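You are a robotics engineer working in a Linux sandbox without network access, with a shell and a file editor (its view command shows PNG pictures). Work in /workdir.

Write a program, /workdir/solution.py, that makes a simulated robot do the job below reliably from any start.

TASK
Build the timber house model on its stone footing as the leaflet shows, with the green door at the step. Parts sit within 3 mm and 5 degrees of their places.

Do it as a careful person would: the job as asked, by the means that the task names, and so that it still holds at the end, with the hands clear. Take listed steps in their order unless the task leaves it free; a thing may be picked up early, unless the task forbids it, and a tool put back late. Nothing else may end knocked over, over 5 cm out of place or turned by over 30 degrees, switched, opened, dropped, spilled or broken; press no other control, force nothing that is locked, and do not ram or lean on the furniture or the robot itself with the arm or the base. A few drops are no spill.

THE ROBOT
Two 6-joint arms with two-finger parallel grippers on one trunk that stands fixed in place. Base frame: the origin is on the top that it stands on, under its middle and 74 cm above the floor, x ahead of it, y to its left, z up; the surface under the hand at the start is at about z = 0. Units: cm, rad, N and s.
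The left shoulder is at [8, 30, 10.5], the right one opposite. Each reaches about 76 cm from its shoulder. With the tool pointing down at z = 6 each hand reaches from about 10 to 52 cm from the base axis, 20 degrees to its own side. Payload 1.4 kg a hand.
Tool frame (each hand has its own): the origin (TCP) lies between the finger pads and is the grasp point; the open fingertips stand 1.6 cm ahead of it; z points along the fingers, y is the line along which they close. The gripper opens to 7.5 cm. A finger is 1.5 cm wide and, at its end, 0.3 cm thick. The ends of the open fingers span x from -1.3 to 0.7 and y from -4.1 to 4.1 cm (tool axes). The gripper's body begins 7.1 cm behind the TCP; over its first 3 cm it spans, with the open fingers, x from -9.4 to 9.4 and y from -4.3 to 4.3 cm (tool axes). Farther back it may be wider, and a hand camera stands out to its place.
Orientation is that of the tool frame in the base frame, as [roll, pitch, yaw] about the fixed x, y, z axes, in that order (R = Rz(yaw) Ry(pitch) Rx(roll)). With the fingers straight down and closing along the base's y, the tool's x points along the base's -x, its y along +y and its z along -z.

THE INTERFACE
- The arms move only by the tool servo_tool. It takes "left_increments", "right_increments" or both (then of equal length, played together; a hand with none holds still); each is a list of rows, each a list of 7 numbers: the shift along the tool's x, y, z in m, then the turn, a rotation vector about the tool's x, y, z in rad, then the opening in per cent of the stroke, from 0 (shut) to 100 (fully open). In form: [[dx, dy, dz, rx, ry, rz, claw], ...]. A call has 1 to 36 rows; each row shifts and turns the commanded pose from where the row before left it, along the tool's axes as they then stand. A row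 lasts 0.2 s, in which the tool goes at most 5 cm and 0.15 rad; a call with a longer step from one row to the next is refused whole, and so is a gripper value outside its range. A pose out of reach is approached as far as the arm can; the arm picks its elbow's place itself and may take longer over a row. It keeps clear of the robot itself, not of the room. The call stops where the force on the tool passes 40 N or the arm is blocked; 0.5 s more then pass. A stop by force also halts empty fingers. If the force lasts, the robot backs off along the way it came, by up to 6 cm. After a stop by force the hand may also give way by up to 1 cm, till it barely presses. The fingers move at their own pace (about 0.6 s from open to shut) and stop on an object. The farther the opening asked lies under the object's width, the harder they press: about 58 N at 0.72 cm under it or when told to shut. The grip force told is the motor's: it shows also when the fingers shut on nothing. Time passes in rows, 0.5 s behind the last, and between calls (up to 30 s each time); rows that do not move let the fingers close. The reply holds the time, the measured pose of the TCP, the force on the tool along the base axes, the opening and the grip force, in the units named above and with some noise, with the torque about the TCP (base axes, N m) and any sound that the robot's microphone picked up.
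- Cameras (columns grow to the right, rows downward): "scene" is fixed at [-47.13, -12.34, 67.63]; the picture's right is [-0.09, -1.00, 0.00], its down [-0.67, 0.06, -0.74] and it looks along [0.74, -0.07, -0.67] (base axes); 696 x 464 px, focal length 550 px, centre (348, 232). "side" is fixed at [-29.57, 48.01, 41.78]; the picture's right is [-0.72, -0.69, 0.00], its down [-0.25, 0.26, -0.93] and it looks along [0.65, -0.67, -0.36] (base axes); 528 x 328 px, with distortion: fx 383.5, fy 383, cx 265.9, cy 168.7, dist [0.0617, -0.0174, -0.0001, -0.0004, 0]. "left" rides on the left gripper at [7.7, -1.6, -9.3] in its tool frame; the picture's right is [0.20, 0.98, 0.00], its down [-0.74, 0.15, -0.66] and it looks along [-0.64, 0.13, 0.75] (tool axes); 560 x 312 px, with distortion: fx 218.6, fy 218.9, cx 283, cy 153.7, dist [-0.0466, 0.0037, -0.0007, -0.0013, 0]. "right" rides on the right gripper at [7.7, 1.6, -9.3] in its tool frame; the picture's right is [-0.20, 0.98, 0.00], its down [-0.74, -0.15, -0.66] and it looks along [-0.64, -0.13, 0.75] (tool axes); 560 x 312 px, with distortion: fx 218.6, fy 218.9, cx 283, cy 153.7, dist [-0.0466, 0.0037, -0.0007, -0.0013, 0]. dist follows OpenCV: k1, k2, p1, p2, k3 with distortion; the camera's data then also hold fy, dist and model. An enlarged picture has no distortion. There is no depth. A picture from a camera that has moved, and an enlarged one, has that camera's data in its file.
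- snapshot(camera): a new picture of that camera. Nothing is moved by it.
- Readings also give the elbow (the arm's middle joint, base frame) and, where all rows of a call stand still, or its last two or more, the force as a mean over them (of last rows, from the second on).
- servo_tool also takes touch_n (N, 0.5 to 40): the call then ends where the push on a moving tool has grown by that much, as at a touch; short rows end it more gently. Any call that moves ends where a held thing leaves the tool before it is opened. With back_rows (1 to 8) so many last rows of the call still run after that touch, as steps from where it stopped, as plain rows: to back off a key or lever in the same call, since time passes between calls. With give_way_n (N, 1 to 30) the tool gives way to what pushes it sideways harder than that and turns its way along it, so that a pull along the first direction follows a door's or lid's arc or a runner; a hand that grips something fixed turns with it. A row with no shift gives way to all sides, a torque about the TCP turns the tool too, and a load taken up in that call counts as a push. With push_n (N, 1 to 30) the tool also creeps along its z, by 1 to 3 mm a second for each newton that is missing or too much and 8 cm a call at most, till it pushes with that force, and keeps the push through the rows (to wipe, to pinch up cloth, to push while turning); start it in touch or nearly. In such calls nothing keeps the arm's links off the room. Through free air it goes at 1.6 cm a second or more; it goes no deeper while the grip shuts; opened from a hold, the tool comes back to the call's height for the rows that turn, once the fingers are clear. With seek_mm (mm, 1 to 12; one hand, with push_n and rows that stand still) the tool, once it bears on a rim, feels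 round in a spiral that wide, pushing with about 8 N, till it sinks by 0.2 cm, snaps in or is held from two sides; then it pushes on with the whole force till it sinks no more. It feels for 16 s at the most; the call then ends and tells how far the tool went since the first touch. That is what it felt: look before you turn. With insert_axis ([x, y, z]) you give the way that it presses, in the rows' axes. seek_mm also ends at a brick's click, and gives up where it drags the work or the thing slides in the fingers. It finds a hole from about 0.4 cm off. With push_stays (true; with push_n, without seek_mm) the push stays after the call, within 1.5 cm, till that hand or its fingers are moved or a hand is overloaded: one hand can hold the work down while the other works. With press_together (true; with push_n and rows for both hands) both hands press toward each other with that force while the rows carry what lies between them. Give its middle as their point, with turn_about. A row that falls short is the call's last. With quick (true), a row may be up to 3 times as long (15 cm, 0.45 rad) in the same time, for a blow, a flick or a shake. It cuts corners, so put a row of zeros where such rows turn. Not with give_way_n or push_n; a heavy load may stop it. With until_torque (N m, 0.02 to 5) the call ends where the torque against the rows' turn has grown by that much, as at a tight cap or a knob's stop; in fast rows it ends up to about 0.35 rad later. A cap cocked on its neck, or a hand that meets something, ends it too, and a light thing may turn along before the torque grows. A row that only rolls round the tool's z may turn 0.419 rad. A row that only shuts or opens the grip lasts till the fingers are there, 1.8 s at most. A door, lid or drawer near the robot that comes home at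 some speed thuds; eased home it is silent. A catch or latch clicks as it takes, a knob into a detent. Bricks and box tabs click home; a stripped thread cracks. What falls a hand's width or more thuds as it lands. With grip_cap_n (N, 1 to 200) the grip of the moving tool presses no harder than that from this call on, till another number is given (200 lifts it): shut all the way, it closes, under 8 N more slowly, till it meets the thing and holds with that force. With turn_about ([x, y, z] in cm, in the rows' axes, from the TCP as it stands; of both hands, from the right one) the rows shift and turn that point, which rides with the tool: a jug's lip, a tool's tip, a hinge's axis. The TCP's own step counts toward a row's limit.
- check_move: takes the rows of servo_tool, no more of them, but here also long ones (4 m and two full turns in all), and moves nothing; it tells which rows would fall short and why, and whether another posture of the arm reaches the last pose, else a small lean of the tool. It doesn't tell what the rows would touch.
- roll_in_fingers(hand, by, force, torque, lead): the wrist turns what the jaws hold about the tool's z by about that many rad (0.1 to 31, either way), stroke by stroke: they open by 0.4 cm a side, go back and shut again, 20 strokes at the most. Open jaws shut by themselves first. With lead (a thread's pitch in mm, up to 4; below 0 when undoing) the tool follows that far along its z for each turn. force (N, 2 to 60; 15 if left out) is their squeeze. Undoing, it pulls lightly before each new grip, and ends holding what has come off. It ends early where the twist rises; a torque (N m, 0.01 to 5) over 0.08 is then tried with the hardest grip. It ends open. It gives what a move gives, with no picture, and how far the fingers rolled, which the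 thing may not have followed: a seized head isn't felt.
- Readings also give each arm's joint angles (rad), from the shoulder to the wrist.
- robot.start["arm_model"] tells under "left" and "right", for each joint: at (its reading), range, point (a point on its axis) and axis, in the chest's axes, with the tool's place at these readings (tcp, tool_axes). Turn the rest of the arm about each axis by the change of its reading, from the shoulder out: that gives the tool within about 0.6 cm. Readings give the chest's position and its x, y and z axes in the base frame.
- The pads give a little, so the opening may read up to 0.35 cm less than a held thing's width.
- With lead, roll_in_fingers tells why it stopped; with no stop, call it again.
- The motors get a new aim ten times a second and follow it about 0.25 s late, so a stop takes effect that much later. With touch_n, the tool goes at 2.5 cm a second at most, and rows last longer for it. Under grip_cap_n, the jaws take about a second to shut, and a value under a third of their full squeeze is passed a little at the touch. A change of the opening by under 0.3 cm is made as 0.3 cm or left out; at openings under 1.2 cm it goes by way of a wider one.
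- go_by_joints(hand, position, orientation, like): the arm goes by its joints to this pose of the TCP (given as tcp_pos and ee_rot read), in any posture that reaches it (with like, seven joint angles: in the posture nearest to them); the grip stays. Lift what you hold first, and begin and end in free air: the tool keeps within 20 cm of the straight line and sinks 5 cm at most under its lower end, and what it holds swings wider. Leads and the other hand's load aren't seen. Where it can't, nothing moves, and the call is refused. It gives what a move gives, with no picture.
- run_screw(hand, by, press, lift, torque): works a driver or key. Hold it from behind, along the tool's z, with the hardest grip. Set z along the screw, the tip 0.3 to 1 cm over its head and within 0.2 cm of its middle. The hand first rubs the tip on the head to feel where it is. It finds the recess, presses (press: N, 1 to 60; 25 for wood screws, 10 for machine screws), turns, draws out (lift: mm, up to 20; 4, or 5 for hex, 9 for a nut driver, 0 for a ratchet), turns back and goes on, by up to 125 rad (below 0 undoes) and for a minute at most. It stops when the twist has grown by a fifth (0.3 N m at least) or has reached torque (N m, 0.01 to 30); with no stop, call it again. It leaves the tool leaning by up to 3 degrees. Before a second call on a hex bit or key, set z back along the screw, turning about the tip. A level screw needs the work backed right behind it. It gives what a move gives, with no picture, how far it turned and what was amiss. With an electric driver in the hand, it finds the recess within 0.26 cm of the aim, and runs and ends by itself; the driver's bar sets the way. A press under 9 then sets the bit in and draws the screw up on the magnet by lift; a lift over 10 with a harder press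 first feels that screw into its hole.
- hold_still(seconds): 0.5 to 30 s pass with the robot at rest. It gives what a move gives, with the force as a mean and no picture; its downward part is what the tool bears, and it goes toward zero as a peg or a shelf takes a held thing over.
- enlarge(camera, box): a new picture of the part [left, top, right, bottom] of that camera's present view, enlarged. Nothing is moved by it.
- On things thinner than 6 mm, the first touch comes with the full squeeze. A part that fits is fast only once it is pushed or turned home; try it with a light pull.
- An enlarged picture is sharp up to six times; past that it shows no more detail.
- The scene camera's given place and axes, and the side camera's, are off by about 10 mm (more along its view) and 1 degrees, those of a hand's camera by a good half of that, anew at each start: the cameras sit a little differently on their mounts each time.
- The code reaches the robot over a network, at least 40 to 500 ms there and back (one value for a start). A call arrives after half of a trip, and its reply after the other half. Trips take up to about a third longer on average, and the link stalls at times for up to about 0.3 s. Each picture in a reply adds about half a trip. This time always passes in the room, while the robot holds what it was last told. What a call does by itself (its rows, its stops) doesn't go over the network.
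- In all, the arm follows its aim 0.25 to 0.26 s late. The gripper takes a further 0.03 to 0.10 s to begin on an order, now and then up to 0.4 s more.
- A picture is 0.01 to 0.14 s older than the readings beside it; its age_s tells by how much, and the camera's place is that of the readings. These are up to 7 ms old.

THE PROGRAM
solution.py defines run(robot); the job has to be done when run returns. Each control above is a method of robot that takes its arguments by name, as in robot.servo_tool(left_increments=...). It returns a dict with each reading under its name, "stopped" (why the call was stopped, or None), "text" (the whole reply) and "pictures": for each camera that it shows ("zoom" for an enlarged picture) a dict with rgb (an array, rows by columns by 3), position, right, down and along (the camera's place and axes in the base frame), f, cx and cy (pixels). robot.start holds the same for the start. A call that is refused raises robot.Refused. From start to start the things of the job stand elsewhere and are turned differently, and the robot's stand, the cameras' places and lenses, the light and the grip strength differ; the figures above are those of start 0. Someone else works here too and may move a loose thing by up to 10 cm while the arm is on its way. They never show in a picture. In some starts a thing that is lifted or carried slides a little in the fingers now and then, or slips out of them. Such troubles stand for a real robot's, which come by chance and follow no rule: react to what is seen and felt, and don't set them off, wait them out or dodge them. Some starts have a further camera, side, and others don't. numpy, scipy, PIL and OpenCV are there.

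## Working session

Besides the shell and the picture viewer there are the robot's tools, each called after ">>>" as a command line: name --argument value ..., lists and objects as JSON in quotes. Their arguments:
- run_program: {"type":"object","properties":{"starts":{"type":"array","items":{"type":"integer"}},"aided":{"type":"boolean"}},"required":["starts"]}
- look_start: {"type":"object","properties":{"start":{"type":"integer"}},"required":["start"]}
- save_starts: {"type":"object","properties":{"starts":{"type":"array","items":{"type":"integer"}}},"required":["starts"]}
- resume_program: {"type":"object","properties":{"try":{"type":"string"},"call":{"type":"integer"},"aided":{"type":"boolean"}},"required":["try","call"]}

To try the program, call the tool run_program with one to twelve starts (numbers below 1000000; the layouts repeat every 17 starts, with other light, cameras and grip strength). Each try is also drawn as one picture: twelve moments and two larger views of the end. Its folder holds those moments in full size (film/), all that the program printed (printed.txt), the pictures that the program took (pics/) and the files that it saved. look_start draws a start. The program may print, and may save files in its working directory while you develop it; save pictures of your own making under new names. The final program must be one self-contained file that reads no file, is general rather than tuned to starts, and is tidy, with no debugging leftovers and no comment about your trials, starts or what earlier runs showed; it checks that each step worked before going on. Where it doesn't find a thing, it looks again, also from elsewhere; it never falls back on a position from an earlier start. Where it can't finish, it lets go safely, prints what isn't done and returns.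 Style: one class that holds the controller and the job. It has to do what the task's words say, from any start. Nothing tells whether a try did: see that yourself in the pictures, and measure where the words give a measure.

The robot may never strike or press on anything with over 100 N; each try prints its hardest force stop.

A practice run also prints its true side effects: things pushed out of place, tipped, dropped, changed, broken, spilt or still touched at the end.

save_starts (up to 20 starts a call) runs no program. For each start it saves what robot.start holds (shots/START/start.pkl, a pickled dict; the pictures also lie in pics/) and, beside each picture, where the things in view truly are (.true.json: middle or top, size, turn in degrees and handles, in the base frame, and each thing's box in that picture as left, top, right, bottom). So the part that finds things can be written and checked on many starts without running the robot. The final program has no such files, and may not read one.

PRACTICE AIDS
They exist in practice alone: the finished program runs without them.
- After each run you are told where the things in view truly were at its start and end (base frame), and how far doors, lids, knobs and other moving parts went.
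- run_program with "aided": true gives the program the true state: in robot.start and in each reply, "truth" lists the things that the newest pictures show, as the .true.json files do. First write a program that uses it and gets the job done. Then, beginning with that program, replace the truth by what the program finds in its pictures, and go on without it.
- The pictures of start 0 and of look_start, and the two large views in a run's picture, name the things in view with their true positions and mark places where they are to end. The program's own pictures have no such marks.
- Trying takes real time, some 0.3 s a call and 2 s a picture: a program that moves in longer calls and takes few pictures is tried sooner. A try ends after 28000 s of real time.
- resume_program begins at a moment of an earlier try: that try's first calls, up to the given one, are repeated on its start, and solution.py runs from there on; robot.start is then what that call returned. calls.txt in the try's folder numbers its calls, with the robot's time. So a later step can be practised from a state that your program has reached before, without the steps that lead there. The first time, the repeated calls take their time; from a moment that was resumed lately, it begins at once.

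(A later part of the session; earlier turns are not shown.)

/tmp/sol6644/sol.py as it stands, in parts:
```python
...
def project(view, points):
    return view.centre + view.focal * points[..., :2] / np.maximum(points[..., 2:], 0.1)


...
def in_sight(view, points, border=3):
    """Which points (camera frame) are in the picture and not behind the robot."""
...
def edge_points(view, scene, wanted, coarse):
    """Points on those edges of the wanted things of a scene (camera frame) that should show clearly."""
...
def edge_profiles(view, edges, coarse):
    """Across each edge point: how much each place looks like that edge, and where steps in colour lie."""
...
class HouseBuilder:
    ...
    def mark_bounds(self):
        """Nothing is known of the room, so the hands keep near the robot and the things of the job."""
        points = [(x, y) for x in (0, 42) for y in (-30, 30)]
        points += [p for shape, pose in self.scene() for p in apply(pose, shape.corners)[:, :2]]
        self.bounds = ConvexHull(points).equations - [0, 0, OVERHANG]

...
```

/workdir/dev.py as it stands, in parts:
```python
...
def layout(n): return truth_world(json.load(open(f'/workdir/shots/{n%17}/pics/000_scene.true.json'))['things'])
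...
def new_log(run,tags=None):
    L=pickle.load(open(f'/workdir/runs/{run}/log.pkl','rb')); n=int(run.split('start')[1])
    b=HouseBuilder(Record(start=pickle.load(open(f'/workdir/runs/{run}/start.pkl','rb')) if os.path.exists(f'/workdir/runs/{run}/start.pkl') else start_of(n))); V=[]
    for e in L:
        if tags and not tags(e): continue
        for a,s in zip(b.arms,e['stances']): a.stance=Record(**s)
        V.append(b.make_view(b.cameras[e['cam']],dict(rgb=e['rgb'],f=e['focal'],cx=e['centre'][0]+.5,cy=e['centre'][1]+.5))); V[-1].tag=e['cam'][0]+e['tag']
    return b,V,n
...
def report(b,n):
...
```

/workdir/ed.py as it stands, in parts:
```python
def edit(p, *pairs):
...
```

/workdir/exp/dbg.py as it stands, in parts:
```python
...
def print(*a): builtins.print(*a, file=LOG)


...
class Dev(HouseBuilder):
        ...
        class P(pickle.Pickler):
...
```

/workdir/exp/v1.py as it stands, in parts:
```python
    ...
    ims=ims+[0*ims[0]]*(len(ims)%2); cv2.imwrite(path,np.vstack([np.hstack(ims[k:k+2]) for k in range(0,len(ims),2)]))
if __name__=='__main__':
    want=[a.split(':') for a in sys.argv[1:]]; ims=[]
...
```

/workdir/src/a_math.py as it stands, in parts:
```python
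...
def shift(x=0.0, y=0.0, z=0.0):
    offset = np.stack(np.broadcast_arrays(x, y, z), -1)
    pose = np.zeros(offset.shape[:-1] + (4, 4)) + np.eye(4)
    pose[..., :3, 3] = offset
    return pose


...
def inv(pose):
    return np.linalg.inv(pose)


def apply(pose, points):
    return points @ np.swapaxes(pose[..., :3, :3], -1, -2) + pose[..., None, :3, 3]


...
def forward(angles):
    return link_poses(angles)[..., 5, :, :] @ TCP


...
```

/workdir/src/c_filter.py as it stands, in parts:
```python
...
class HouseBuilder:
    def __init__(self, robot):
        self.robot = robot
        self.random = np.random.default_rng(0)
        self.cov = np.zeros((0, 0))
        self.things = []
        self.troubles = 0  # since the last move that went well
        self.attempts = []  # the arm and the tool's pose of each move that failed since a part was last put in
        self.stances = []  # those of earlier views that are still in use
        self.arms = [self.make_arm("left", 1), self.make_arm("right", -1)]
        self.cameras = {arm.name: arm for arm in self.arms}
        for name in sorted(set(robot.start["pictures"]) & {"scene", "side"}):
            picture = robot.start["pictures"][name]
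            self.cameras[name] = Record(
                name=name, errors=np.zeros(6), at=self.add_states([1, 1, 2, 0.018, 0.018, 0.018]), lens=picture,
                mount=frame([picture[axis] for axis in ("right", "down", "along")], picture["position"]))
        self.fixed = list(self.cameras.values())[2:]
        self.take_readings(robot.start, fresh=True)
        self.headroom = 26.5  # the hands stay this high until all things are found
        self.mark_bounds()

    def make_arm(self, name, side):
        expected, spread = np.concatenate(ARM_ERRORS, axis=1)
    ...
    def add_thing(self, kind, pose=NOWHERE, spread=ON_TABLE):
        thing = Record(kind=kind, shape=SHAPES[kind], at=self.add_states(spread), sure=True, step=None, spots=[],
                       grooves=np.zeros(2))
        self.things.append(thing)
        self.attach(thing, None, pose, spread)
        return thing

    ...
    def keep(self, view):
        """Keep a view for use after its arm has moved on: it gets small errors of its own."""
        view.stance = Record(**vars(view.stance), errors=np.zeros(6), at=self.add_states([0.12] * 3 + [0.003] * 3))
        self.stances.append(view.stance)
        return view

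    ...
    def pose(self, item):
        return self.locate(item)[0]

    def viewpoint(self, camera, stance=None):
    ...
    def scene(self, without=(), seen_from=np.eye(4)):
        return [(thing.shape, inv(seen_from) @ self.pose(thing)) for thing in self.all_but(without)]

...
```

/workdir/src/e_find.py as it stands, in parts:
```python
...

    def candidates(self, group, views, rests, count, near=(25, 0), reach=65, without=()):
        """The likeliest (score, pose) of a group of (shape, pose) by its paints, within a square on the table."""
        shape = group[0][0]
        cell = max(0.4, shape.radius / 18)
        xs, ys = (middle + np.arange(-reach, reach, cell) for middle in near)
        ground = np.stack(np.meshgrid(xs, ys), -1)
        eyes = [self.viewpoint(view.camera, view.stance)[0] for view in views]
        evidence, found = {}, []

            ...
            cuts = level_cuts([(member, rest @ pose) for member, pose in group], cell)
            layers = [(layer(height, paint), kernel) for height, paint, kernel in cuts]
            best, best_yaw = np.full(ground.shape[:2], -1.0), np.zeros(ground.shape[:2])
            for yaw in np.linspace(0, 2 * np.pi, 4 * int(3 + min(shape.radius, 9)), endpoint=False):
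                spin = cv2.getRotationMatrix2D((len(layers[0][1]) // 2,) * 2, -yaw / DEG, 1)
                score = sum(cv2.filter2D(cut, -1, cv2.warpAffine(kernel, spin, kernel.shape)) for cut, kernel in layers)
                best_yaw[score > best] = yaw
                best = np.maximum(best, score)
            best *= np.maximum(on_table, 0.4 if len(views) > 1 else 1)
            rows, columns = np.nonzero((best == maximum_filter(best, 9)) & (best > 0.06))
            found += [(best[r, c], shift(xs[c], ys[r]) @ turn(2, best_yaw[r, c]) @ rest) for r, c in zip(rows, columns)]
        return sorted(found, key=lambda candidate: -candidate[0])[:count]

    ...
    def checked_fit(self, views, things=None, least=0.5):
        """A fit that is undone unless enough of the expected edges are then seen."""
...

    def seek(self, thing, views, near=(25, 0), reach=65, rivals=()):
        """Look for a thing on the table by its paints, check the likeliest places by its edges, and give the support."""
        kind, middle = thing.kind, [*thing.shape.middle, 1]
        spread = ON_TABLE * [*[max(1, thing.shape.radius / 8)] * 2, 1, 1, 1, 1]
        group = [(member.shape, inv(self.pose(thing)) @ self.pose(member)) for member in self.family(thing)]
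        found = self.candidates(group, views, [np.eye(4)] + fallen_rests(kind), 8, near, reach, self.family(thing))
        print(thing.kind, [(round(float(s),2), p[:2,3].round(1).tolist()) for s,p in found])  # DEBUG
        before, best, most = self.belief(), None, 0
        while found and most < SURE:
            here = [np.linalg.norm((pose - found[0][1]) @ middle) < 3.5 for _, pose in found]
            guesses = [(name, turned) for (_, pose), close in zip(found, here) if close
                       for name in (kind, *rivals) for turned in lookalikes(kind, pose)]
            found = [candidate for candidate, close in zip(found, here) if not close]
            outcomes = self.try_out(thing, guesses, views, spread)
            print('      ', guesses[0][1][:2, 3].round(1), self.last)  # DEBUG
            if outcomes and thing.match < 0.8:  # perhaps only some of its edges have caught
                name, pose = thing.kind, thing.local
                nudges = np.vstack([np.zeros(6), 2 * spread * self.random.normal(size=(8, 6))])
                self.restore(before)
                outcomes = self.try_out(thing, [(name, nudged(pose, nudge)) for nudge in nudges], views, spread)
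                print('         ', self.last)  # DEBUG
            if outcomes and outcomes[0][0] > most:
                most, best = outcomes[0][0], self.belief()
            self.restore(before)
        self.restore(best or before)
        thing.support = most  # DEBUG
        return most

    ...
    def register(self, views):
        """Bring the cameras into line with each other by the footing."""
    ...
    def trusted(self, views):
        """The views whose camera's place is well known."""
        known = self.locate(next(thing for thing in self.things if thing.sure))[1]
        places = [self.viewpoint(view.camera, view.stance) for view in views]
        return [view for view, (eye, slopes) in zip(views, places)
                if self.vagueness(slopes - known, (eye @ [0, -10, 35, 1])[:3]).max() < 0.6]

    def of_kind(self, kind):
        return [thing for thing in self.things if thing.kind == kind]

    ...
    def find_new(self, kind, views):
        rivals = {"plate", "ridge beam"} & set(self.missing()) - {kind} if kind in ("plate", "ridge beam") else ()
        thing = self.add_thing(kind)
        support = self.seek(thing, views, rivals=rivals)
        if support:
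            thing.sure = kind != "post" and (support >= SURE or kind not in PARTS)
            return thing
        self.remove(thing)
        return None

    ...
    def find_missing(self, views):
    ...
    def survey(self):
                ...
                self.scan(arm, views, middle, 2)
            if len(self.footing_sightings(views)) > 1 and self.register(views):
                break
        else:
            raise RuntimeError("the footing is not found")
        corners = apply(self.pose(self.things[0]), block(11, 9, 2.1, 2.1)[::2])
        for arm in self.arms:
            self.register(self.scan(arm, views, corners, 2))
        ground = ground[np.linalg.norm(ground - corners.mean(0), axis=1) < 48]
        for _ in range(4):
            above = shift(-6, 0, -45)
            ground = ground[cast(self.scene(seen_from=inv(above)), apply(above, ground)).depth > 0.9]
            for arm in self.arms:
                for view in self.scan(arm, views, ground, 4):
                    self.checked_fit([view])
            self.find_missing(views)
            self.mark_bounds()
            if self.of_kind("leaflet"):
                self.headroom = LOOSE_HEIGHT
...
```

```bash
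cd /workdir && ls runs/025_start58/film | tr '\n' ' '; tail -8 runs/025_start58/calls.txt; grep -n "STOPPED" runs/025_start58/log.txt | cut -c330-700;  grep -v "^ " runs/025_start58/log.txt | cut -c1-150 | tail -22; ./py -c "
from dev import *
q=np.array([-0.61,-0.14,1.64,1.32,0.57,1.81]); print((shift(6,-30,10.5)@forward(q)))" 2>&1 | tail -5
```

```text
00_0s.png 01_12s.png 02_31s.png 03_48s.png 04_62s.png 05_75s.png 06_91s.png 07_108s.png 08_124s.png 09_162s.png 10_192s.png 11_209s.png 80 186.2 s enlarge
81 191.7 s check_move
82 195.3 s servo_tool
83 195.8 s check_move
84 201.7 s servo_tool
85 203.4 s hold_still
86 203.6 s check_move
87 209.1 s servo_tool
01, -0.03] ; left_finger_gap: 0.0 ; left_grip_force: 41.0 ; left_joint angles: [-0.002, -0.349, 0.0, 1.297, 1.401, 1.555, 0.031] ; left_elbow: [-0.98, 30.0, 35.31] ; right_tcp_pos: [28.12, -52.14, 22.07] ; right_ee_rot: [2.655, 0.44, 0.517] ; right_force: [0.6, 1.9, -0.9] ; right_wrist_torque: [-0.02, -0.01, 0.04] ; right_finger_gap: 0.0 ; right_grip_force: 0.1 ; right
[0.37, 0.32, 0.26, 0.23] ['left', 'scene', 'right', 'right'] [True, True, True, True]
[0.36, 0.3] ['left', 'left'] [True, True]
[0.33, 0.3] ['right', 'right'] [True, True]
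roof [(0.29, [44.1, -22.3]), (0.25, [44.1, -26.8]), (0.23, [44.1, -22.3]), (0.18, [47.6, -21.1]), (0.18, [43.8, -21.2]), (0.15, [52.6, 4.3]), (0.14, [
plate [(0.68, [19.3, -0.6]), (0.67, [24.0, -7.4]), (0.64, [23.1, -7.0]), (0.64, [18.8, -0.6]), (0.62, [30.9, -9.5]), (0.56, [30.8, -10.0]), (0.4, [-28
plate [(0.67, [24.0, -7.4]), (0.65, [23.1, -7.4]), (0.62, [30.9, -9.5]), (0.56, [30.8, -10.0]), (0.4, [-28.8, -60.8]), (0.37, [13.0, -59.5]), (0.37, [
ridge beam [(0.63, [29.8, -10.0]), (0.61, [31.7, -9.7]), (0.54, [30.5, -9.6]), (0.38, [-32.4, -60.1]), (0.37, [-27.2, -60.4]), (0.37, [-30.2, -59.8]),
leaflet [(0.25, [66.6, 34.2]), (0.23, [60.6, 16.4]), (0.22, [-3.0, 60.8]), (0.22, [-3.0, 49.0]), (0.2, [22.2, 51.9]), (0.2, [10.3, 57.8]), (0.19, [74.
full rack [(0.27, [37.8, 45.1]), (0.2, [37.8, 39.4]), (0.15, [37.8, 50.1]), (0.12, [-26.7, -54.2]), (0.11, [39.7, 54.6]), (0.11, [-25.4, -43.5]), (0.1
gable [(0.44, [40.4, -5.1]), (0.43, [40.4, -7.0]), (0.43, [40.4, -0.6]), (0.42, [40.4, -2.9]), (0.2, [22.4, 44.2]), (0.2, [5.5, -48.4]), (0.2, [15.9, 
gable [(0.43, [40.4, -2.9]), (0.42, [40.4, -0.6]), (0.21, [22.4, 44.2]), (0.2, [15.9, -49.6]), (0.2, [26.8, 57.8]), (0.2, [5.1, -48.8]), (0.2, [-0.1, 
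post [(0.38, [18.8, 28.2]), (0.29, [15.1, -48.7]), (0.29, [12.0, -51.8]), (0.29, [29.2, 43.4]), (0.29, [18.0, -58.2]), (0.29, [26.0, 53.8]), (0.28, [2
post [(0.29, [29.2, 43.4]), (0.29, [15.1, -48.7]), (0.29, [12.0, -51.8]), (0.29, [26.0, 53.8]), (0.29, [18.0, -58.2]), (0.28, [7.1, -56.3]), (0.28, [1
post [(0.29, [12.0, -51.8]), (0.29, [20.4, 41.4]), (0.29, [15.1, -48.7]), (0.29, [26.0, 53.8]), (0.29, [18.0, -58.2]), (0.28, [14.8, -61.4]), (0.28, [
post [(0.29, [20.4, 41.4]), (0.29, [26.0, 53.8]), (0.29, [18.0, -58.2]), (0.28, [15.2, -61.0]), (0.28, [16.3, -59.9]), (0.28, [11.6, -65.0]), (0.28, [
chimney [(0.27, [29.1, -25.4]), (0.26, [-17.6, -41.9]), (0.22, [29.6, -26.6]), (0.2, [-40.8, -54.3]), (0.18, [-16.4, 30.7]), (0.18, [-21.2, 28.1]), (0
left_tcp_pos: [29.43, 29.66, 34.49]
left_ee_rot: [-3.095, 0.792, -3
Stopped: the right arm was stopped: stopped in row 26 (right hand): the force on the tool passed its limit at 44 N (the readings are from after the st
Not in place: post, post, post, post, window wall, end wall, end wall, door wall, plate, plate, gable, gable, ridge beam, roof, chimney
[[  0.79   0.61  -0.09  28.18]
 [  0.45  -0.67  -0.59 -52.05]
 [ -0.42   0.43  -0.8   22.21]
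 [  0.     0.     0.     1.  ]]
```

View /workdir/runs/025_start58/film.png

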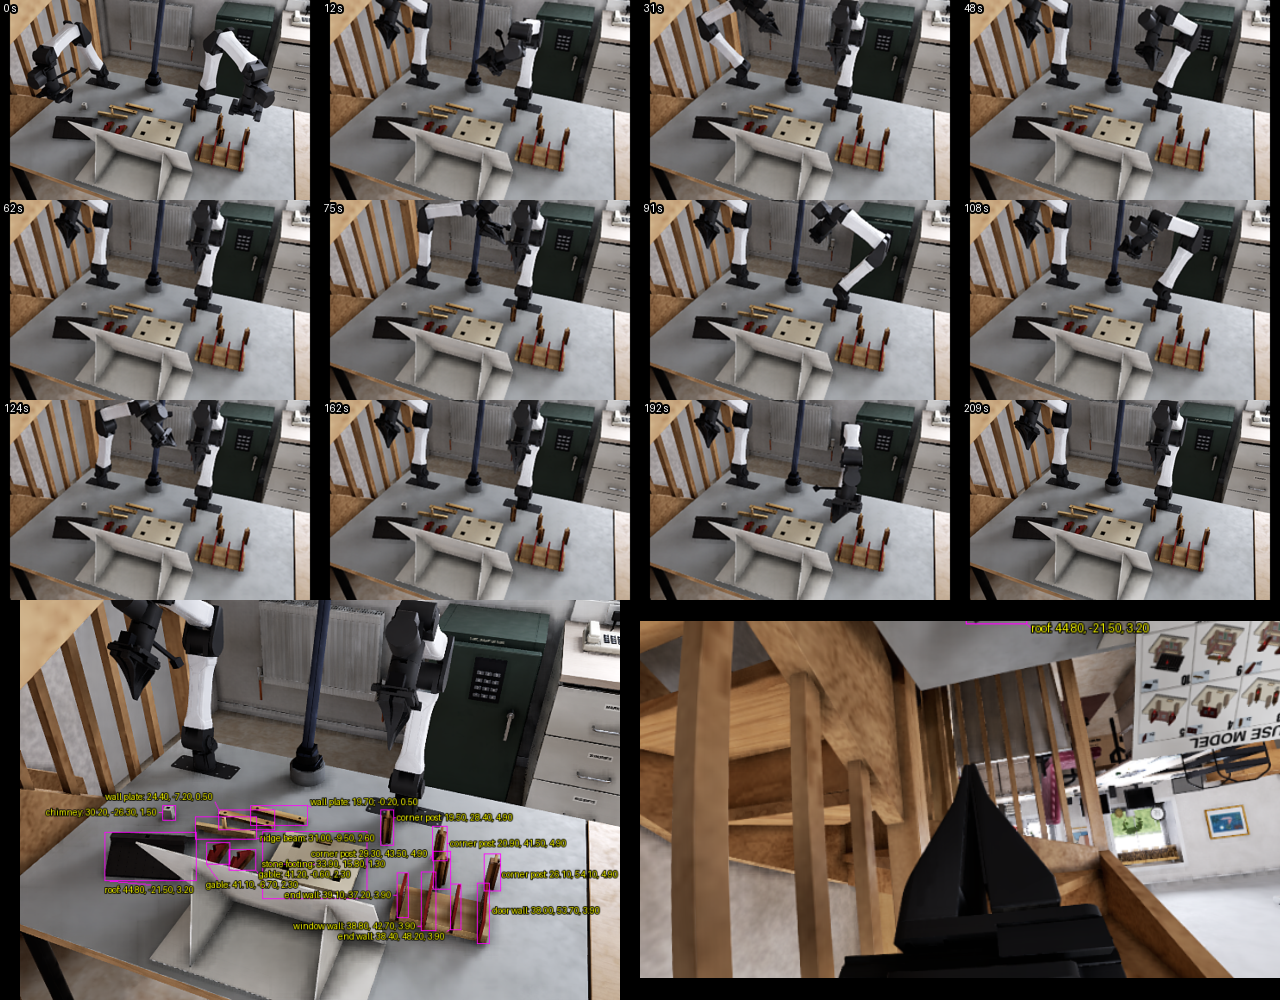

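```bash
cd /workdir && sed -n '/^post /,$p' runs/025_start58/log.txt | cut -c1-110 | head -42; for s in 51 52 55 56 57 60 61 62 63 64 67; do echo $s $(grep -c "^post " runs/025_start$s/log.txt) $(grep -c "^chimney " runs/025_start$s/log.txt) $(grep -m1 "=== call" runs/025_start$s/log.txt); done
```

```text
post [(0.38, [18.8, 28.2]), (0.29, [15.1, -48.7]), (0.29, [12.0, -51.8]), (0.29, [29.2, 43.4]), (0.29, [18.0, 
       [18.8 28.2] (18.1, [(83.7, 0.67)])
          (18.7, [(85.8, 0.67)])
post [(0.29, [29.2, 43.4]), (0.29, [15.1, -48.7]), (0.29, [12.0, -51.8]), (0.29, [26.0, 53.8]), (0.29, [18.0, 
       [29.2 43.4] (14.1, [(33.5, 0.87)])
post [(0.29, [12.0, -51.8]), (0.29, [20.4, 41.4]), (0.29, [15.1, -48.7]), (0.29, [26.0, 53.8]), (0.29, [18.0, 
       [ 12.  -51.8] (8.4, [(17.3, 0.93)])
post [(0.29, [20.4, 41.4]), (0.29, [26.0, 53.8]), (0.29, [18.0, -58.2]), (0.28, [15.2, -61.0]), (0.28, [16.3, 
       [20.4 41.4] (21.5, [(66.0, 0.78)])
          (22.5, [(65.2, 0.79)])
chimney [(0.27, [29.1, -25.4]), (0.26, [-17.6, -41.9]), (0.22, [29.6, -26.6]), (0.2, [-40.8, -54.3]), (0.18, [
       [ 29.1 -25.4] (13.4, [(39.7, 0.79)])
          (13.5, [(40.7, 0.78)])
      [d1] 
   study post 2 27.1 0.97
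      grooves [1.47 0.83]
      [d2] 
   study post 2 25.2 0.94
      grooves [1.45 1.19]
   STOPPED stopped in row 26 (right hand): the force on the tool passed its limit at 44 N (the readings are fr
   short [-0.61 -0.14  1.64  1.32  0.57  1.81] [-0.74 -0.1   1.71  1.4   0.72  1.88] clock: 201.7
left_tcp_pos: [29.43, 29.66, 34.49]
left_ee_rot: [-3.095, 0.792, -3
Stopped: the right arm was stopped: stopped in row 26 (right hand): the force on the tool passed its limit at 
Not in place: post, post, post, post, window wall, end wall, end wall, door wall, plate, plate, gable, gable, 
51 6 1 === call 121 clock 260 cpu 122
52 18 1 === call 104 clock 265 cpu 132
55 4 4
56 13 1 === call 110 clock 248 cpu 144
57 5 1 === call 108 clock 240 cpu 131
60 5 1 === call 104 clock 233 cpu 125
61 5 1 === call 188 clock 428 cpu 214
62 15 1 === call 117 clock 270 cpu 147
63 16 1 === call 104 clock 230 cpu 137
64 16 1 === call 132 clock 285 cpu 151
67 20 1 === call 136 clock 280 cpu 170
```

```bash
cd /workdir && cat > /tmp/t.py <<'EOF'
from dev import *
for n in range(17):
    W=layout(n); F=[T for k,T in W if k=='footing'][0]
    print(n,sorted([(round(float(np.linalg.norm((T-F)[:2,3]))),k[:4]) for k,T in W])[-2:],end=' ')
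EOF
./py /tmp/t.py; echo; cat /tmp/t3.py; grep -A3 "^chimney" runs/025_start55/log.txt | cut -c1-130 | head; grep "18\.. -21" runs/025_start55/log.txt
```

```text
0 [(38, 'chim'), (43, 'roof')] 1 [(41, 'post'), (43, 'chim')] 2 [(40, 'roof'), (42, 'chim')] 3 [(36, 'post'), (42, 'roof')] 4 [(41, 'chim'), (42, 'post')] 5 [(40, 'door'), (44, 'post')] 6 [(40, 'post'), (43, 'chim')] 7 [(39, 'roof'), (42, 'chim')] 8 [(38, 'roof'), (40, 'chim')] 9 [(39, 'door'), (41, 'roof')] 10 [(40, 'roof'), (42, 'chim')] 11 [(38, 'roof'), (40, 'chim')] 12 [(38, 'chim'), (45, 'post')] 13 [(39, 'roof'), (44, 'chim')] 14 [(36, 'door'), (40, 'roof')] 15 [(39, 'roof'), (41, 'post')] 16 [(37, 'roof'), (43, 'post')] 
from dev import *
for run in sys.argv[1:]:
    b,V,n=new_log(run); V=V[2*run.startswith('014'):]; k=len(b.cameras)+2
    for v in V:
        if v.camera.name in('left','right'): b.keep(v)
    t=time.time(); b.register(V[:k]); b.register(V[k:k+2]); b.register(V[k+2:k+4])
    for v in V[k+4:]: b.checked_fit([v])
    T=b.trusted(V); print(len(V),len(T)); b.find_missing(V); report(b,n); print(time.time()-t)
    print('SUPPORT',[(t.kind,round(float(getattr(t,'support',0)),1)) for t in b.things])
    mont([draw(b,v,1,True) for v in V[k-4:]],f'v/s{n}.png',4,.75)
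chimney [(0.41, [-35.9, 28.2]), (0.39, [-32.3, 27.8]), (0.36, [-35.8, -52.7]), (0.35, [-7.6, -38.3]), (0.35, [-27.2, -49.1]), (0.3
       [-35.9  28.2] (0.2, [(3.5, 0.51)])
       [-32.3  27.8] (-0.4, [(2.4, 0.29)])
       [-35.8 -52.7] (0.5, [(1.4, 0.82)])
--
chimney [(0.41, [-35.9, 28.2]), (0.39, [-31.9, 28.2]), (0.36, [-35.8, -52.7]), (0.36, [-4.4, -36.1]), (0.36, [-26.4, -48.7]), (0.3
       [-35.9  28.2] (0.2, [(3.6, 0.51)])
       [-31.9  28.2] (-0.6, [(3.8, 0.3)])
       [-35.8 -52.7] (0.3, [(1.1, 0.77)])
--
       [ 18.7 -21.4] (-13.9, [(100.2, 0.31)])
```

```bash
cd /workdir && python3 - <<'EOF'
from ed import edit
edit('/workdir/src/e_find.py',
("""by its paints, within a square on the table.\"\"\"""","""by its paints, within a circle on the table.\"\"\""""),
("near=(25, 0), reach=65, without=()):","near=(25, 0), reach=65, without=()):"),
("            best *= np.maximum(on_table, 0.4 if len(views) > 1 else 1)\n",
 "            best *= np.maximum(on_table, 0.4 if len(views) > 1 else 1) * (np.linalg.norm(ground - near, axis=2) < reach)\n"),
("    def seek(self, thing, views, near=(25, 0), reach=65, rivals=()):","    def seek(self, thing, views, near, reach, rivals=()):"),
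("        support = self.seek(thing, views, rivals=rivals)","        support = self.seek(thing, views, self.pose(self.things[0])[:2, 3], self.spread, rivals)"),
("""        ground = ground[np.linalg.norm(ground - corners.mean(0), axis=1) < 48]
        for _ in range(4):
""","""        ground = ground[np.linalg.norm(ground - corners.mean(0), axis=1) < 48]
        for self.spread in (49, 49, 53, 58):
"""))
edit('/workdir/src/c_filter.py',("        self.mark_bounds()\n\n    def make_arm","        self.spread = 49  # how far from the footing the parts are sought\n        self.mark_bounds()\n\n    def make_arm"))
EOF
cat > /tmp/t4.py <<'EOF'
from dev import *
import io,contextlib
def replay(run,upto=None):
    b,V,n=new_log(run); k=len(b.cameras)+2; V=V[:upto or k+12]
    for v in V:
        if v.camera.name in('left','right'): b.keep(v)
    with contextlib.redirect_stdout(io.StringIO()):
        b.register(V[:k]); b.register(V[k:k+2]); b.register(V[k+2:k+4])
        for v in V[k+4:]: b.checked_fit([v])
    return b,V,n
def crops(b,V,p,r=3.5,size=200):
    out=[]
    for v in V:
        E=inv(b.viewpoint(v.camera,v.stance)[0]); c=apply(E,np.array([p]))
        if not in_sight(v,c)[0]: continue
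        u=project(v,c)[0]; h=r*v.focal/c[0,2]; M=np.array([[size/2/h,0,size/2-u[0]*size/2/h],[0,size/2/h,size/2-u[1]*size/2/h]])
        im=cv2.warpAffine(v.rgb[...,::-1].copy(),M,(size,size),flags=cv2.INTER_CUBIC); im2=im.copy()
        e=edge_points(v,b.scene(seen_from=inv(E)),range(len(b.things)),1); lk,pl=edge_profiles(v,e,1); s=(lk*np.exp(-.5*(pl/1.1)**2)).max(1)
        for q,g in zip(e.pixels@M[:,:2].T+M[:,2],s): cv2.circle(im2,tuple(q.astype(int)),1,(0,255,0) if g>.35 else (0,255,255) if g>.12 else (255,0,255),-1)
        cv2.putText(im,v.camera.name[:2],(2,12),0,.45,(0,0,255)); out.append(np.vstack([im,im2]))
    return out
if __name__=='__main__':
    b,V,n=replay(sys.argv[1]); T=b.trusted(V); print(len(V),len(T))
    with contextlib.redirect_stdout(io.StringIO()) as f: b.find_missing(V)
    print(''.join(l[:140]+'\n' for l in f.getvalue()[f.getvalue().index('chimney'):].split('\n')[:9])); report(b,n)
    W=layout(n); F=[T for k,T in W if k=='footing'][0]; P=b.pose(b.things[0])@inv(F)@[T for k,T in W if k=='chimney'][0]; print(P[:3,3])
    if not b.of_kind('chimney'): b.add_thing('chimney',P)
    o=crops(b,T,P[:3,3]+[0,0,1.5]); cv2.imwrite('v/a.png',np.hstack(o[:7]))
EOF
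./py /tmp/t4.py 025_start55
```

```text
18 16
chimney [(0.28, [8.2, 41.0]), (0.2, [18.1, -20.7]), (0.17, [19.0, -21.5]), (0.17, [9.4, 40.1]), (0.15, [3.4, 39.2]), (0.15, [54.5, 39.3]), (
       [ 8.2 41. ] (-0.1, [(4.7, 0.42)])
       [ 18.1 -20.7] (6.8, [(19.2, 0.8)])
       [ 3.4 39.2] (-5.4, [(13.5, 0.05)])
       [54.5 39.3] (-1.6, [(4.7, 0.12)])
       [12.5 53.3] (-1.6, [(5.2, 0.14)])
       [-0.3 33.3] (-10.2, [(29.3, 0.1)])


55 footin 0.0/0|roof 0.3/-1|plate 0.3/-0|ridge  0.2/-0|plate 0.2/-0|leaflet@[59. 14.]|rack 0.1/-1|end wa 0.1/-1|window 0.1/-1|end wa 0.1/-1|door w 0.2/-1|gable 0.1/-1|gable 0.1/-1|post 0.3/-1|post 0.2/-4|post 0.3/4|post 0.7/-20 BAD|chimne 0.3/1  [] gauge [-0.9   0.29 -0.03]
[ 19.21 -21.66   0.  ]
```

View /workdir/v/a.png

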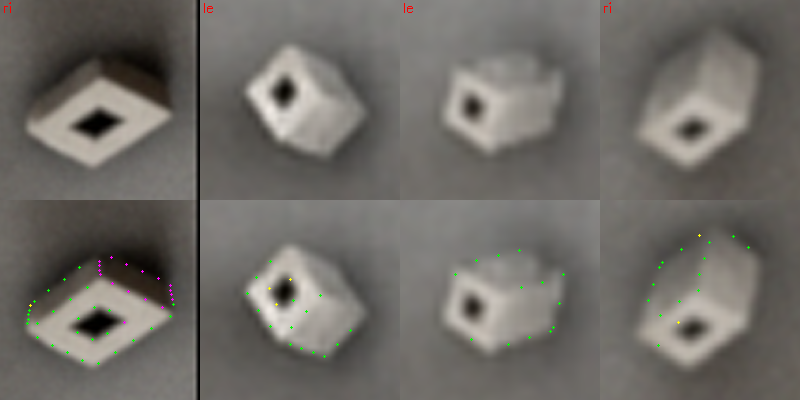

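```bash
cd /workdir && ./lg 025_start67 130 | tail -42 | head -24; ./py -c "
from dev import *
ims=[cv2.imread(glob.glob('runs/025_start67/d%03d*'%k)[0]) for k in (227,233)]; print([i.shape for i in ims])
cv2.imwrite('v/a.png',cv2.resize(np.vstack([i[:540] for i in ims]),None,fx=.75,fy=.75))"
```

```text
   doubt [('chimney', 12, 0.39)] 
   follow -0.8 (np.float64(1.7), array([ 0.74, -0.04, -0.52, -0.  , -0.32, -0.  ])) [d227] 
=== call 1198 clock 1742 cpu 507 [d228 c1198] 
PLAN 1 chimney place left -0.6 [ 23.7 -17.5   3.6] [16.  4.  0.]  
   doubt [('chimney', 14, 0.43)] 
   follow -0.2 (np.float64(1.9), array([-0.31,  0.02,  0.46, -0.  ,  0.1 ,  0.01])) [d229] 
   doubt [('chimney', 17, 0.38)] [d230 c1206] 
   follow -1.1 [] [d231] 
   misfit [0.13 2.61 1.08] 16.7 0.39 [ 0.8 -0.6  0.3] [d232 c1209] 
   doubt [('chimney', 17, 0.36)] 
   follow -1.5 [] [d233] 
   misfit [0.13 0.75 0.91] 17.0 0.36 [-0.7  1.4  5.7] [d234 c1213] 
   doubt [('chimney', 17, 0.35)] 
   follow -1.6 [] [d235] 
   misfit [0.21 0.7  0.96] 16.8 0.35 [-1.6  0.7 11. ] [d236 c1217] 
TROUBLE the chimney does not go in 
=== call 1218 clock 1778 cpu 525 
PLAN 1 chimney place left -0.5 [16.4  3.8  0.7] [30. 38.  0.]  
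   doubt [('chimney', 13, 0.43)] 
   follow -0.3 (np.float64(3.2), array([-0.46,  0.02,  0.57,  0.  ,  0.26,  0.  ])) [d237] 
   misfit [ 0.37  2.18 17.75] 32.3 0.71 [ 0.  -0.9 -1.2] [d239 c1230] 
TROUBLE the chimney has slid in the fingers 
=== call 1231 clock 1809 cpu 536 
PLAN 1 chimney place left 3.4 [29.9 37.5  2.2] direct  
[(540, 840, 3), (1080, 1680, 3)]Traceback (most recent call last):
  File "<string>", line 4, in <module>
    cv2.imwrite('v/a.png',cv2.resize(np.vstack([i[:540] for i in ims]),None,fx=.75,fy=.75))
                                     ~~~~~~~~~^^^^^^^^^^^^^^^^^^^^^^^^
    return _nx.concatenate(arrs, 0, dtype=dtype, casting=casting)
           ~~~~~~~~~~~~~~~^^^^^^^^^^^^^^^^^^^^^^^^^^^^^^^^^^^^^^^
ValueError: all the input array dimensions except for the concatenation axis must match exactly, but along dimension 1, the array at index 0 has size 840 and the array at index 1 has size 1680
```

View /workdir/v/a.png

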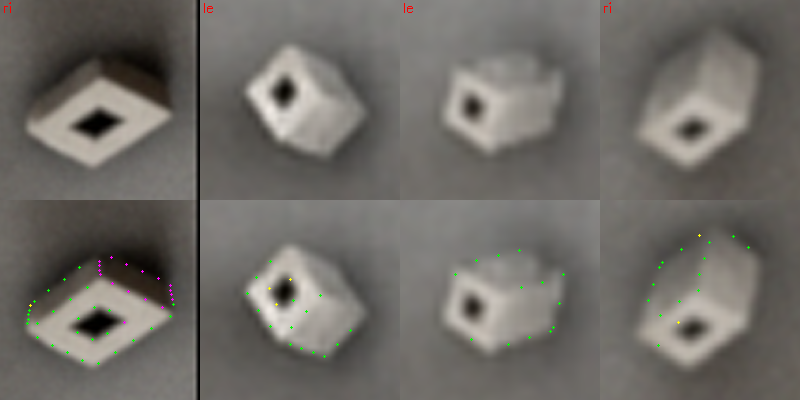

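```bash
cd /workdir && cat > show <<'EOF'
#!/usr/bin/env python3
# show RUN:shot[:tile] ... -> v/a.png (tiles of debug overlays)
import sys,glob,cv2,numpy as np
T=[]
for a in sys.argv[1:]:
    p=a.split(':'); im=cv2.imread(glob.glob('/workdir/runs/%s/d%03d*'%(p[0],int(p[1])))[0])
    t=[im[y:y+540,x:x+840] for y in range(0,len(im),540) for x in range(0,im.shape[1],840)]
    T+=[t[int(k)] for k in p[2]] if len(p)>2 else [x for x in t if x.any()]
w=3 if len(T)>4 else 2
T=[cv2.resize(t,(1260//w,810//w),interpolation=cv2.INTER_AREA) for t in T]; T+=[0*T[0]]*(-len(T)%w)
cv2.imwrite('/workdir/v/a.png',np.vstack([np.hstack(T[k:k+w]) for k in range(0,len(T),w)]))
EOF
chmod +x show; ./show 025_start67:227 025_start67:233:01 025_start63:235:0
```

```text
(no output)
```

View /workdir/v/a.png

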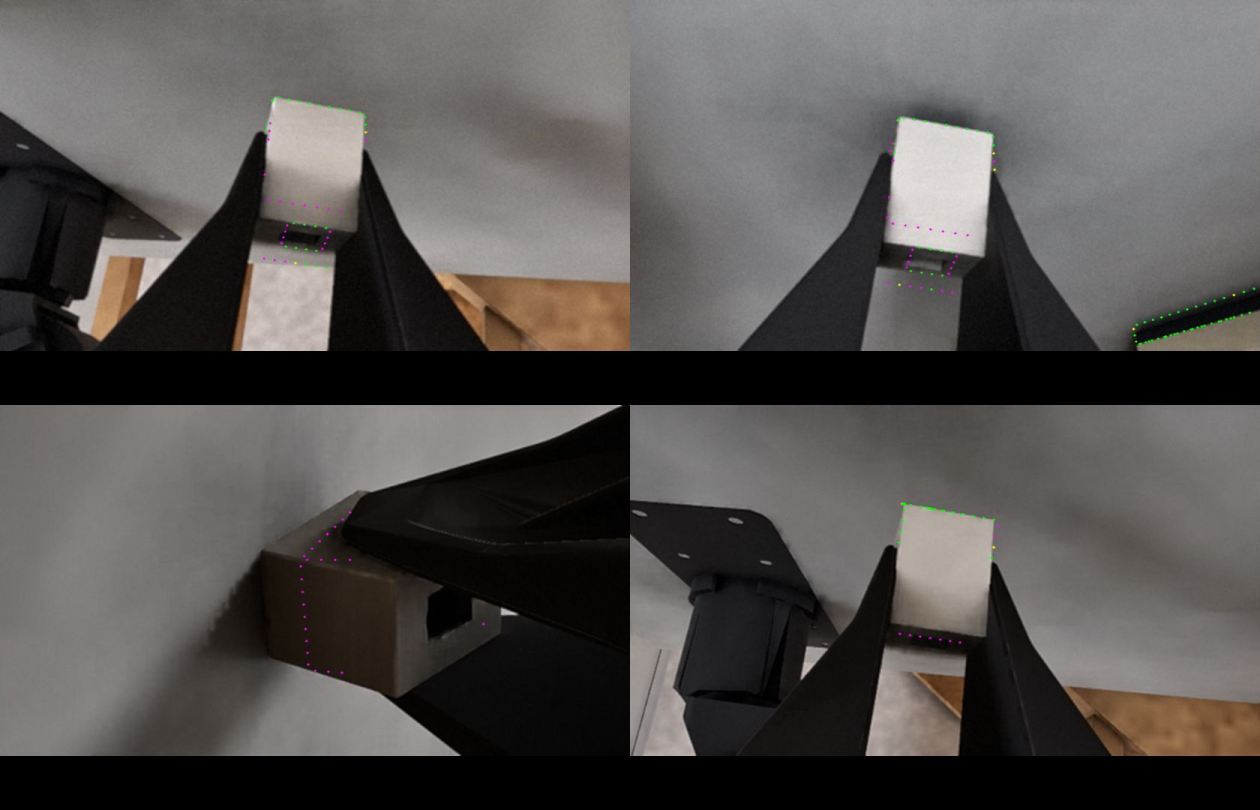

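```bash
cd /workdir && ./lg 025_start67 130 | grep -B4 -A3 "post has slid" | head -22; ./lg 025_start56 150 | grep -B8 -A12 "REVIEW post \[40" ; ./show 025_start67:28:01 025_start60:30:01
```

```text
   misfit [0.06 1.65 0.29] 43.8 0.88 [ 0.1 -0.7  0.4] [d27 c221] 
   doubt [('post', 19, 0.46)] 
   follow 0.1 (np.float64(11.9), array([-0.27,  0.02, -0.75,  0.  ,  0.  ,  0.  ])) [d28] 
   misfit [0.02 1.2  0.5 ] 31.9 0.82 [0.  1.1 0.2] [d29 c226] 
TROUBLE the post has slid in the fingers 
=== call 228 clock 411 cpu 199 
PLAN 14 post place left 0.6 [40.3  9.5  3.8] direct  
   doubt [('post', 25, 0.56)] 
   follow 2.6 (np.float64(13.1), array([ 0.24, -0.01,  0.84,  0.  , -0.01,  0.01])) [d30] 
   misfit [0.17 2.21 0.47] 40.6 0.87 [-0.7 -0.1 -0.9] [d32 c238] 
TROUBLE the post has slid in the fingers 
=== call 240 clock 430 cpu 204 
PLAN 14 post place left -0.2 [40.2  9.6  3.9] [27. 35.  0.]  
   misfit [0.14 2.81 0.86] 46.0 0.91 [ 0.8 -1.2  0.5] [d34 c252] 
   doubt [('post', 13, 0.1)] 
   misfit [0.08 2.39 0.1 ] 58.1 0.86 [ 0.8 -0.9  0. ] [d152 c841] 
   doubt [('post', 12, 0.08)] 
   misfit [0.09 0.99 0.41] 50.6 0.9 [ 0.8 -0.1  0.2] [d153 c846] 
   misfit [0.11 0.07 0.87] 45.7 0.86 [ 2.2 -2.2  2.6] [d154 c851] 
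   doubt [('post', 11, 0.03)] 
   released [-0.06  0.08  0.01  0.01  0.   -0.  ] 88.8 0.86 [d155 c857] 
=== call 857 clock 1335 cpu 369 
REVIEW post [40.9 18.2  0.9] 
   study post 2 3.4 0.84 [d156] 
post [] 
   study post 3 3.5 0.75 [d157] 
post [] 
post [(0.19, [30.5, 1.0]), (0.1, [42.6, 17.4]), (0.07, [43.1, 35.0])] 
       [30.5  1. ] (0.7, [(17.6, 0.49)]) [d158] 
       [42.6 17.4] (-2.7, [(14.9, 0.27)]) [d159] 
       [43.1 35. ] (-3.1, [(15.8, 0.25)]) [d160] 
post [(0.1, [32.5, 0.6]), (0.08, [41.0, 18.6]), (0.08, [45.9, 34.2]), (0.06, [28.5, 34.2]), (0.06, [30.9, 33.8]), (0.06, [43.5, 34.6])] 
       [32.5  0.6] (-4.1, [(62.5, 0.38)]) 
       [41.  18.6] (2.6, [(12.8, 0.65)]) 
          (2.8, [(13.8, 0.66)]) 
```

View /workdir/v/a.png

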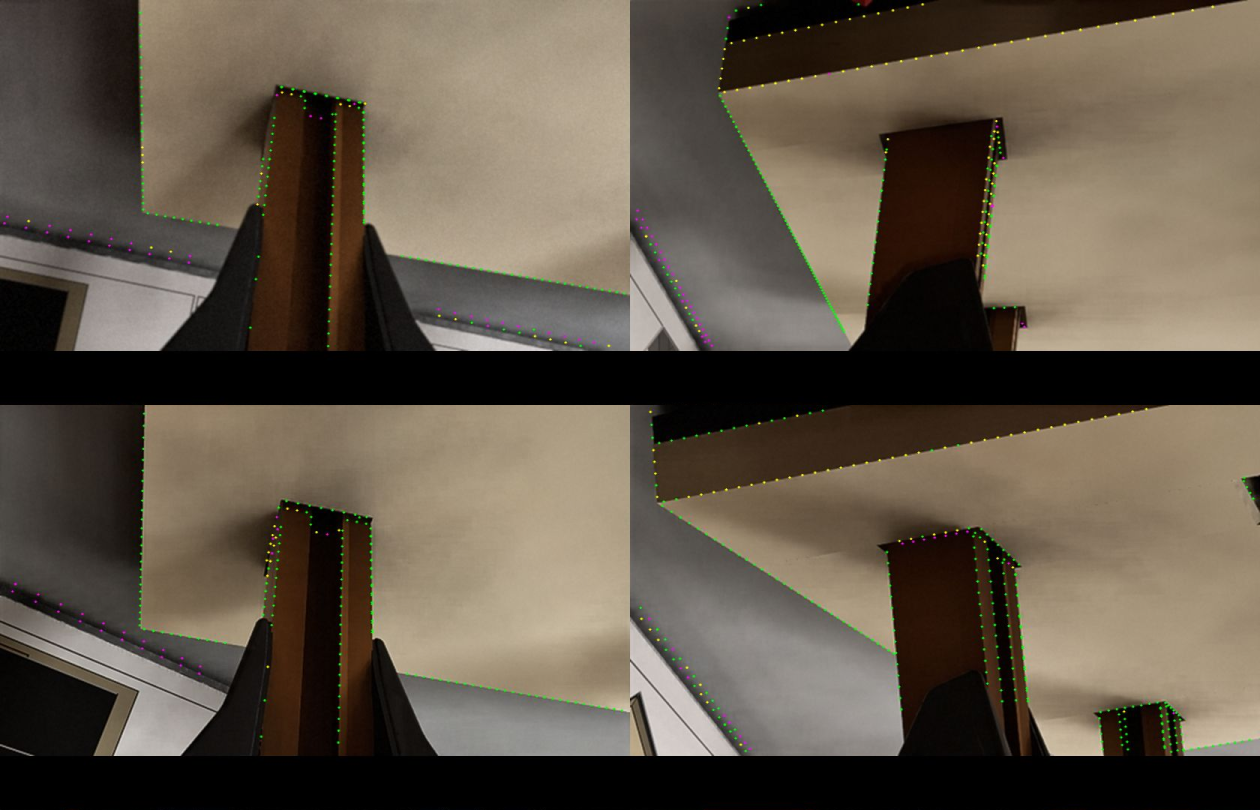

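```bash
cd /workdir && ./show 025_start62:19:01 025_start56:153:01 025_start56:155:01
```

```text
(no output)
```

View /workdir/v/a.png

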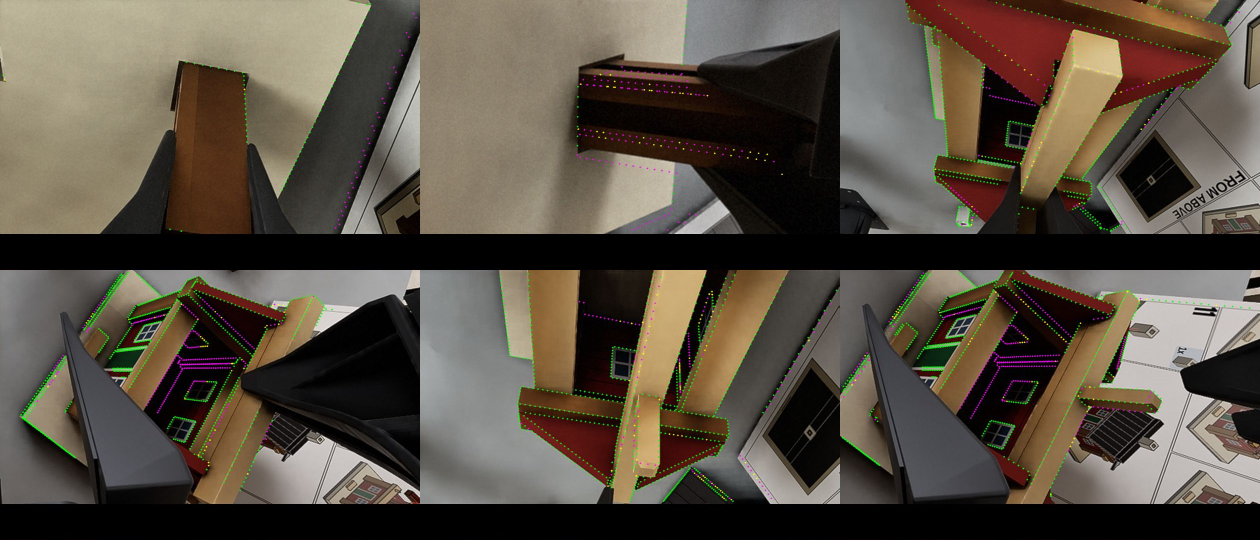

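```bash
cd /workdir && ls && wc -l src/*.py && cat mk mkfinal lg show py
```

```text
dev.py
ed.py
exp
lg
mk
mkfinal
mont.py
pics
py
runs
shots
show
solution.py
src
start0
v
   471 src/a_math.py
   164 src/b_pic.py
   295 src/c_filter.py
   250 src/d_move.py
   399 src/e_find.py
   170 src/f_plan.py
   294 src/g_job.py
  2043 total
#!/bin/bash
cd /workdir; cat src/*.py exp/dbg.py > solution.py; [ -n "$1" ] && cat exp/$1.py >> solution.py; python3 -m pyflakes solution.py 2>/dev/null; python3 -c "import ast;ast.parse(open('solution.py').read())"
#!/bin/bash
cd /workdir; cat src/*.py exp/fin.py | grep -v '# DEBUG' > solution.py; python3 -c "import ast;ast.parse(open('solution.py').read())"; awk 'length>120{print FILENAME": "FNR" "length}' solution.py
#!/bin/bash
# lg RUN : compact log after the survey
sed -n '/FOUND/,$p' /workdir/runs/$1/log.txt | grep -v -E "steered" | awk '/^ +\[d/{d=$0; sub(/^ +/,"",d); next} {print $0, d; d=""}' | cut -c1-${2:-200}
#!/usr/bin/env python3
# show RUN:shot[:tile] ... -> v/a.png (tiles of debug overlays)
import sys,glob,cv2,numpy as np
T=[]
for a in sys.argv[1:]:
    p=a.split(':'); im=cv2.imread(glob.glob('/workdir/runs/%s/d%03d*'%(p[0],int(p[1])))[0])
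    t=[im[y:y+540,x:x+840] for y in range(0,len(im),540) for x in range(0,im.shape[1],840)]
    T+=[t[int(k)] for k in p[2]] if len(p)>2 else [x for x in t if x.any()]
w=3 if len(T)>4 else 2
T=[cv2.resize(t,(1260//w,810//w),interpolation=cv2.INTER_AREA) for t in T]; T+=[0*T[0]]*(-len(T)%w)
cv2.imwrite('/workdir/v/a.png',np.vstack([np.hstack(T[k:k+w]) for k in range(0,len(T),w)]))
#!/bin/bash
cd /workdir; PYTHONPATH=$PYTHONPATH:/workdir OMP_NUM_THREADS=1 OPENBLAS_NUM_THREADS=1 exec python "$@"
```

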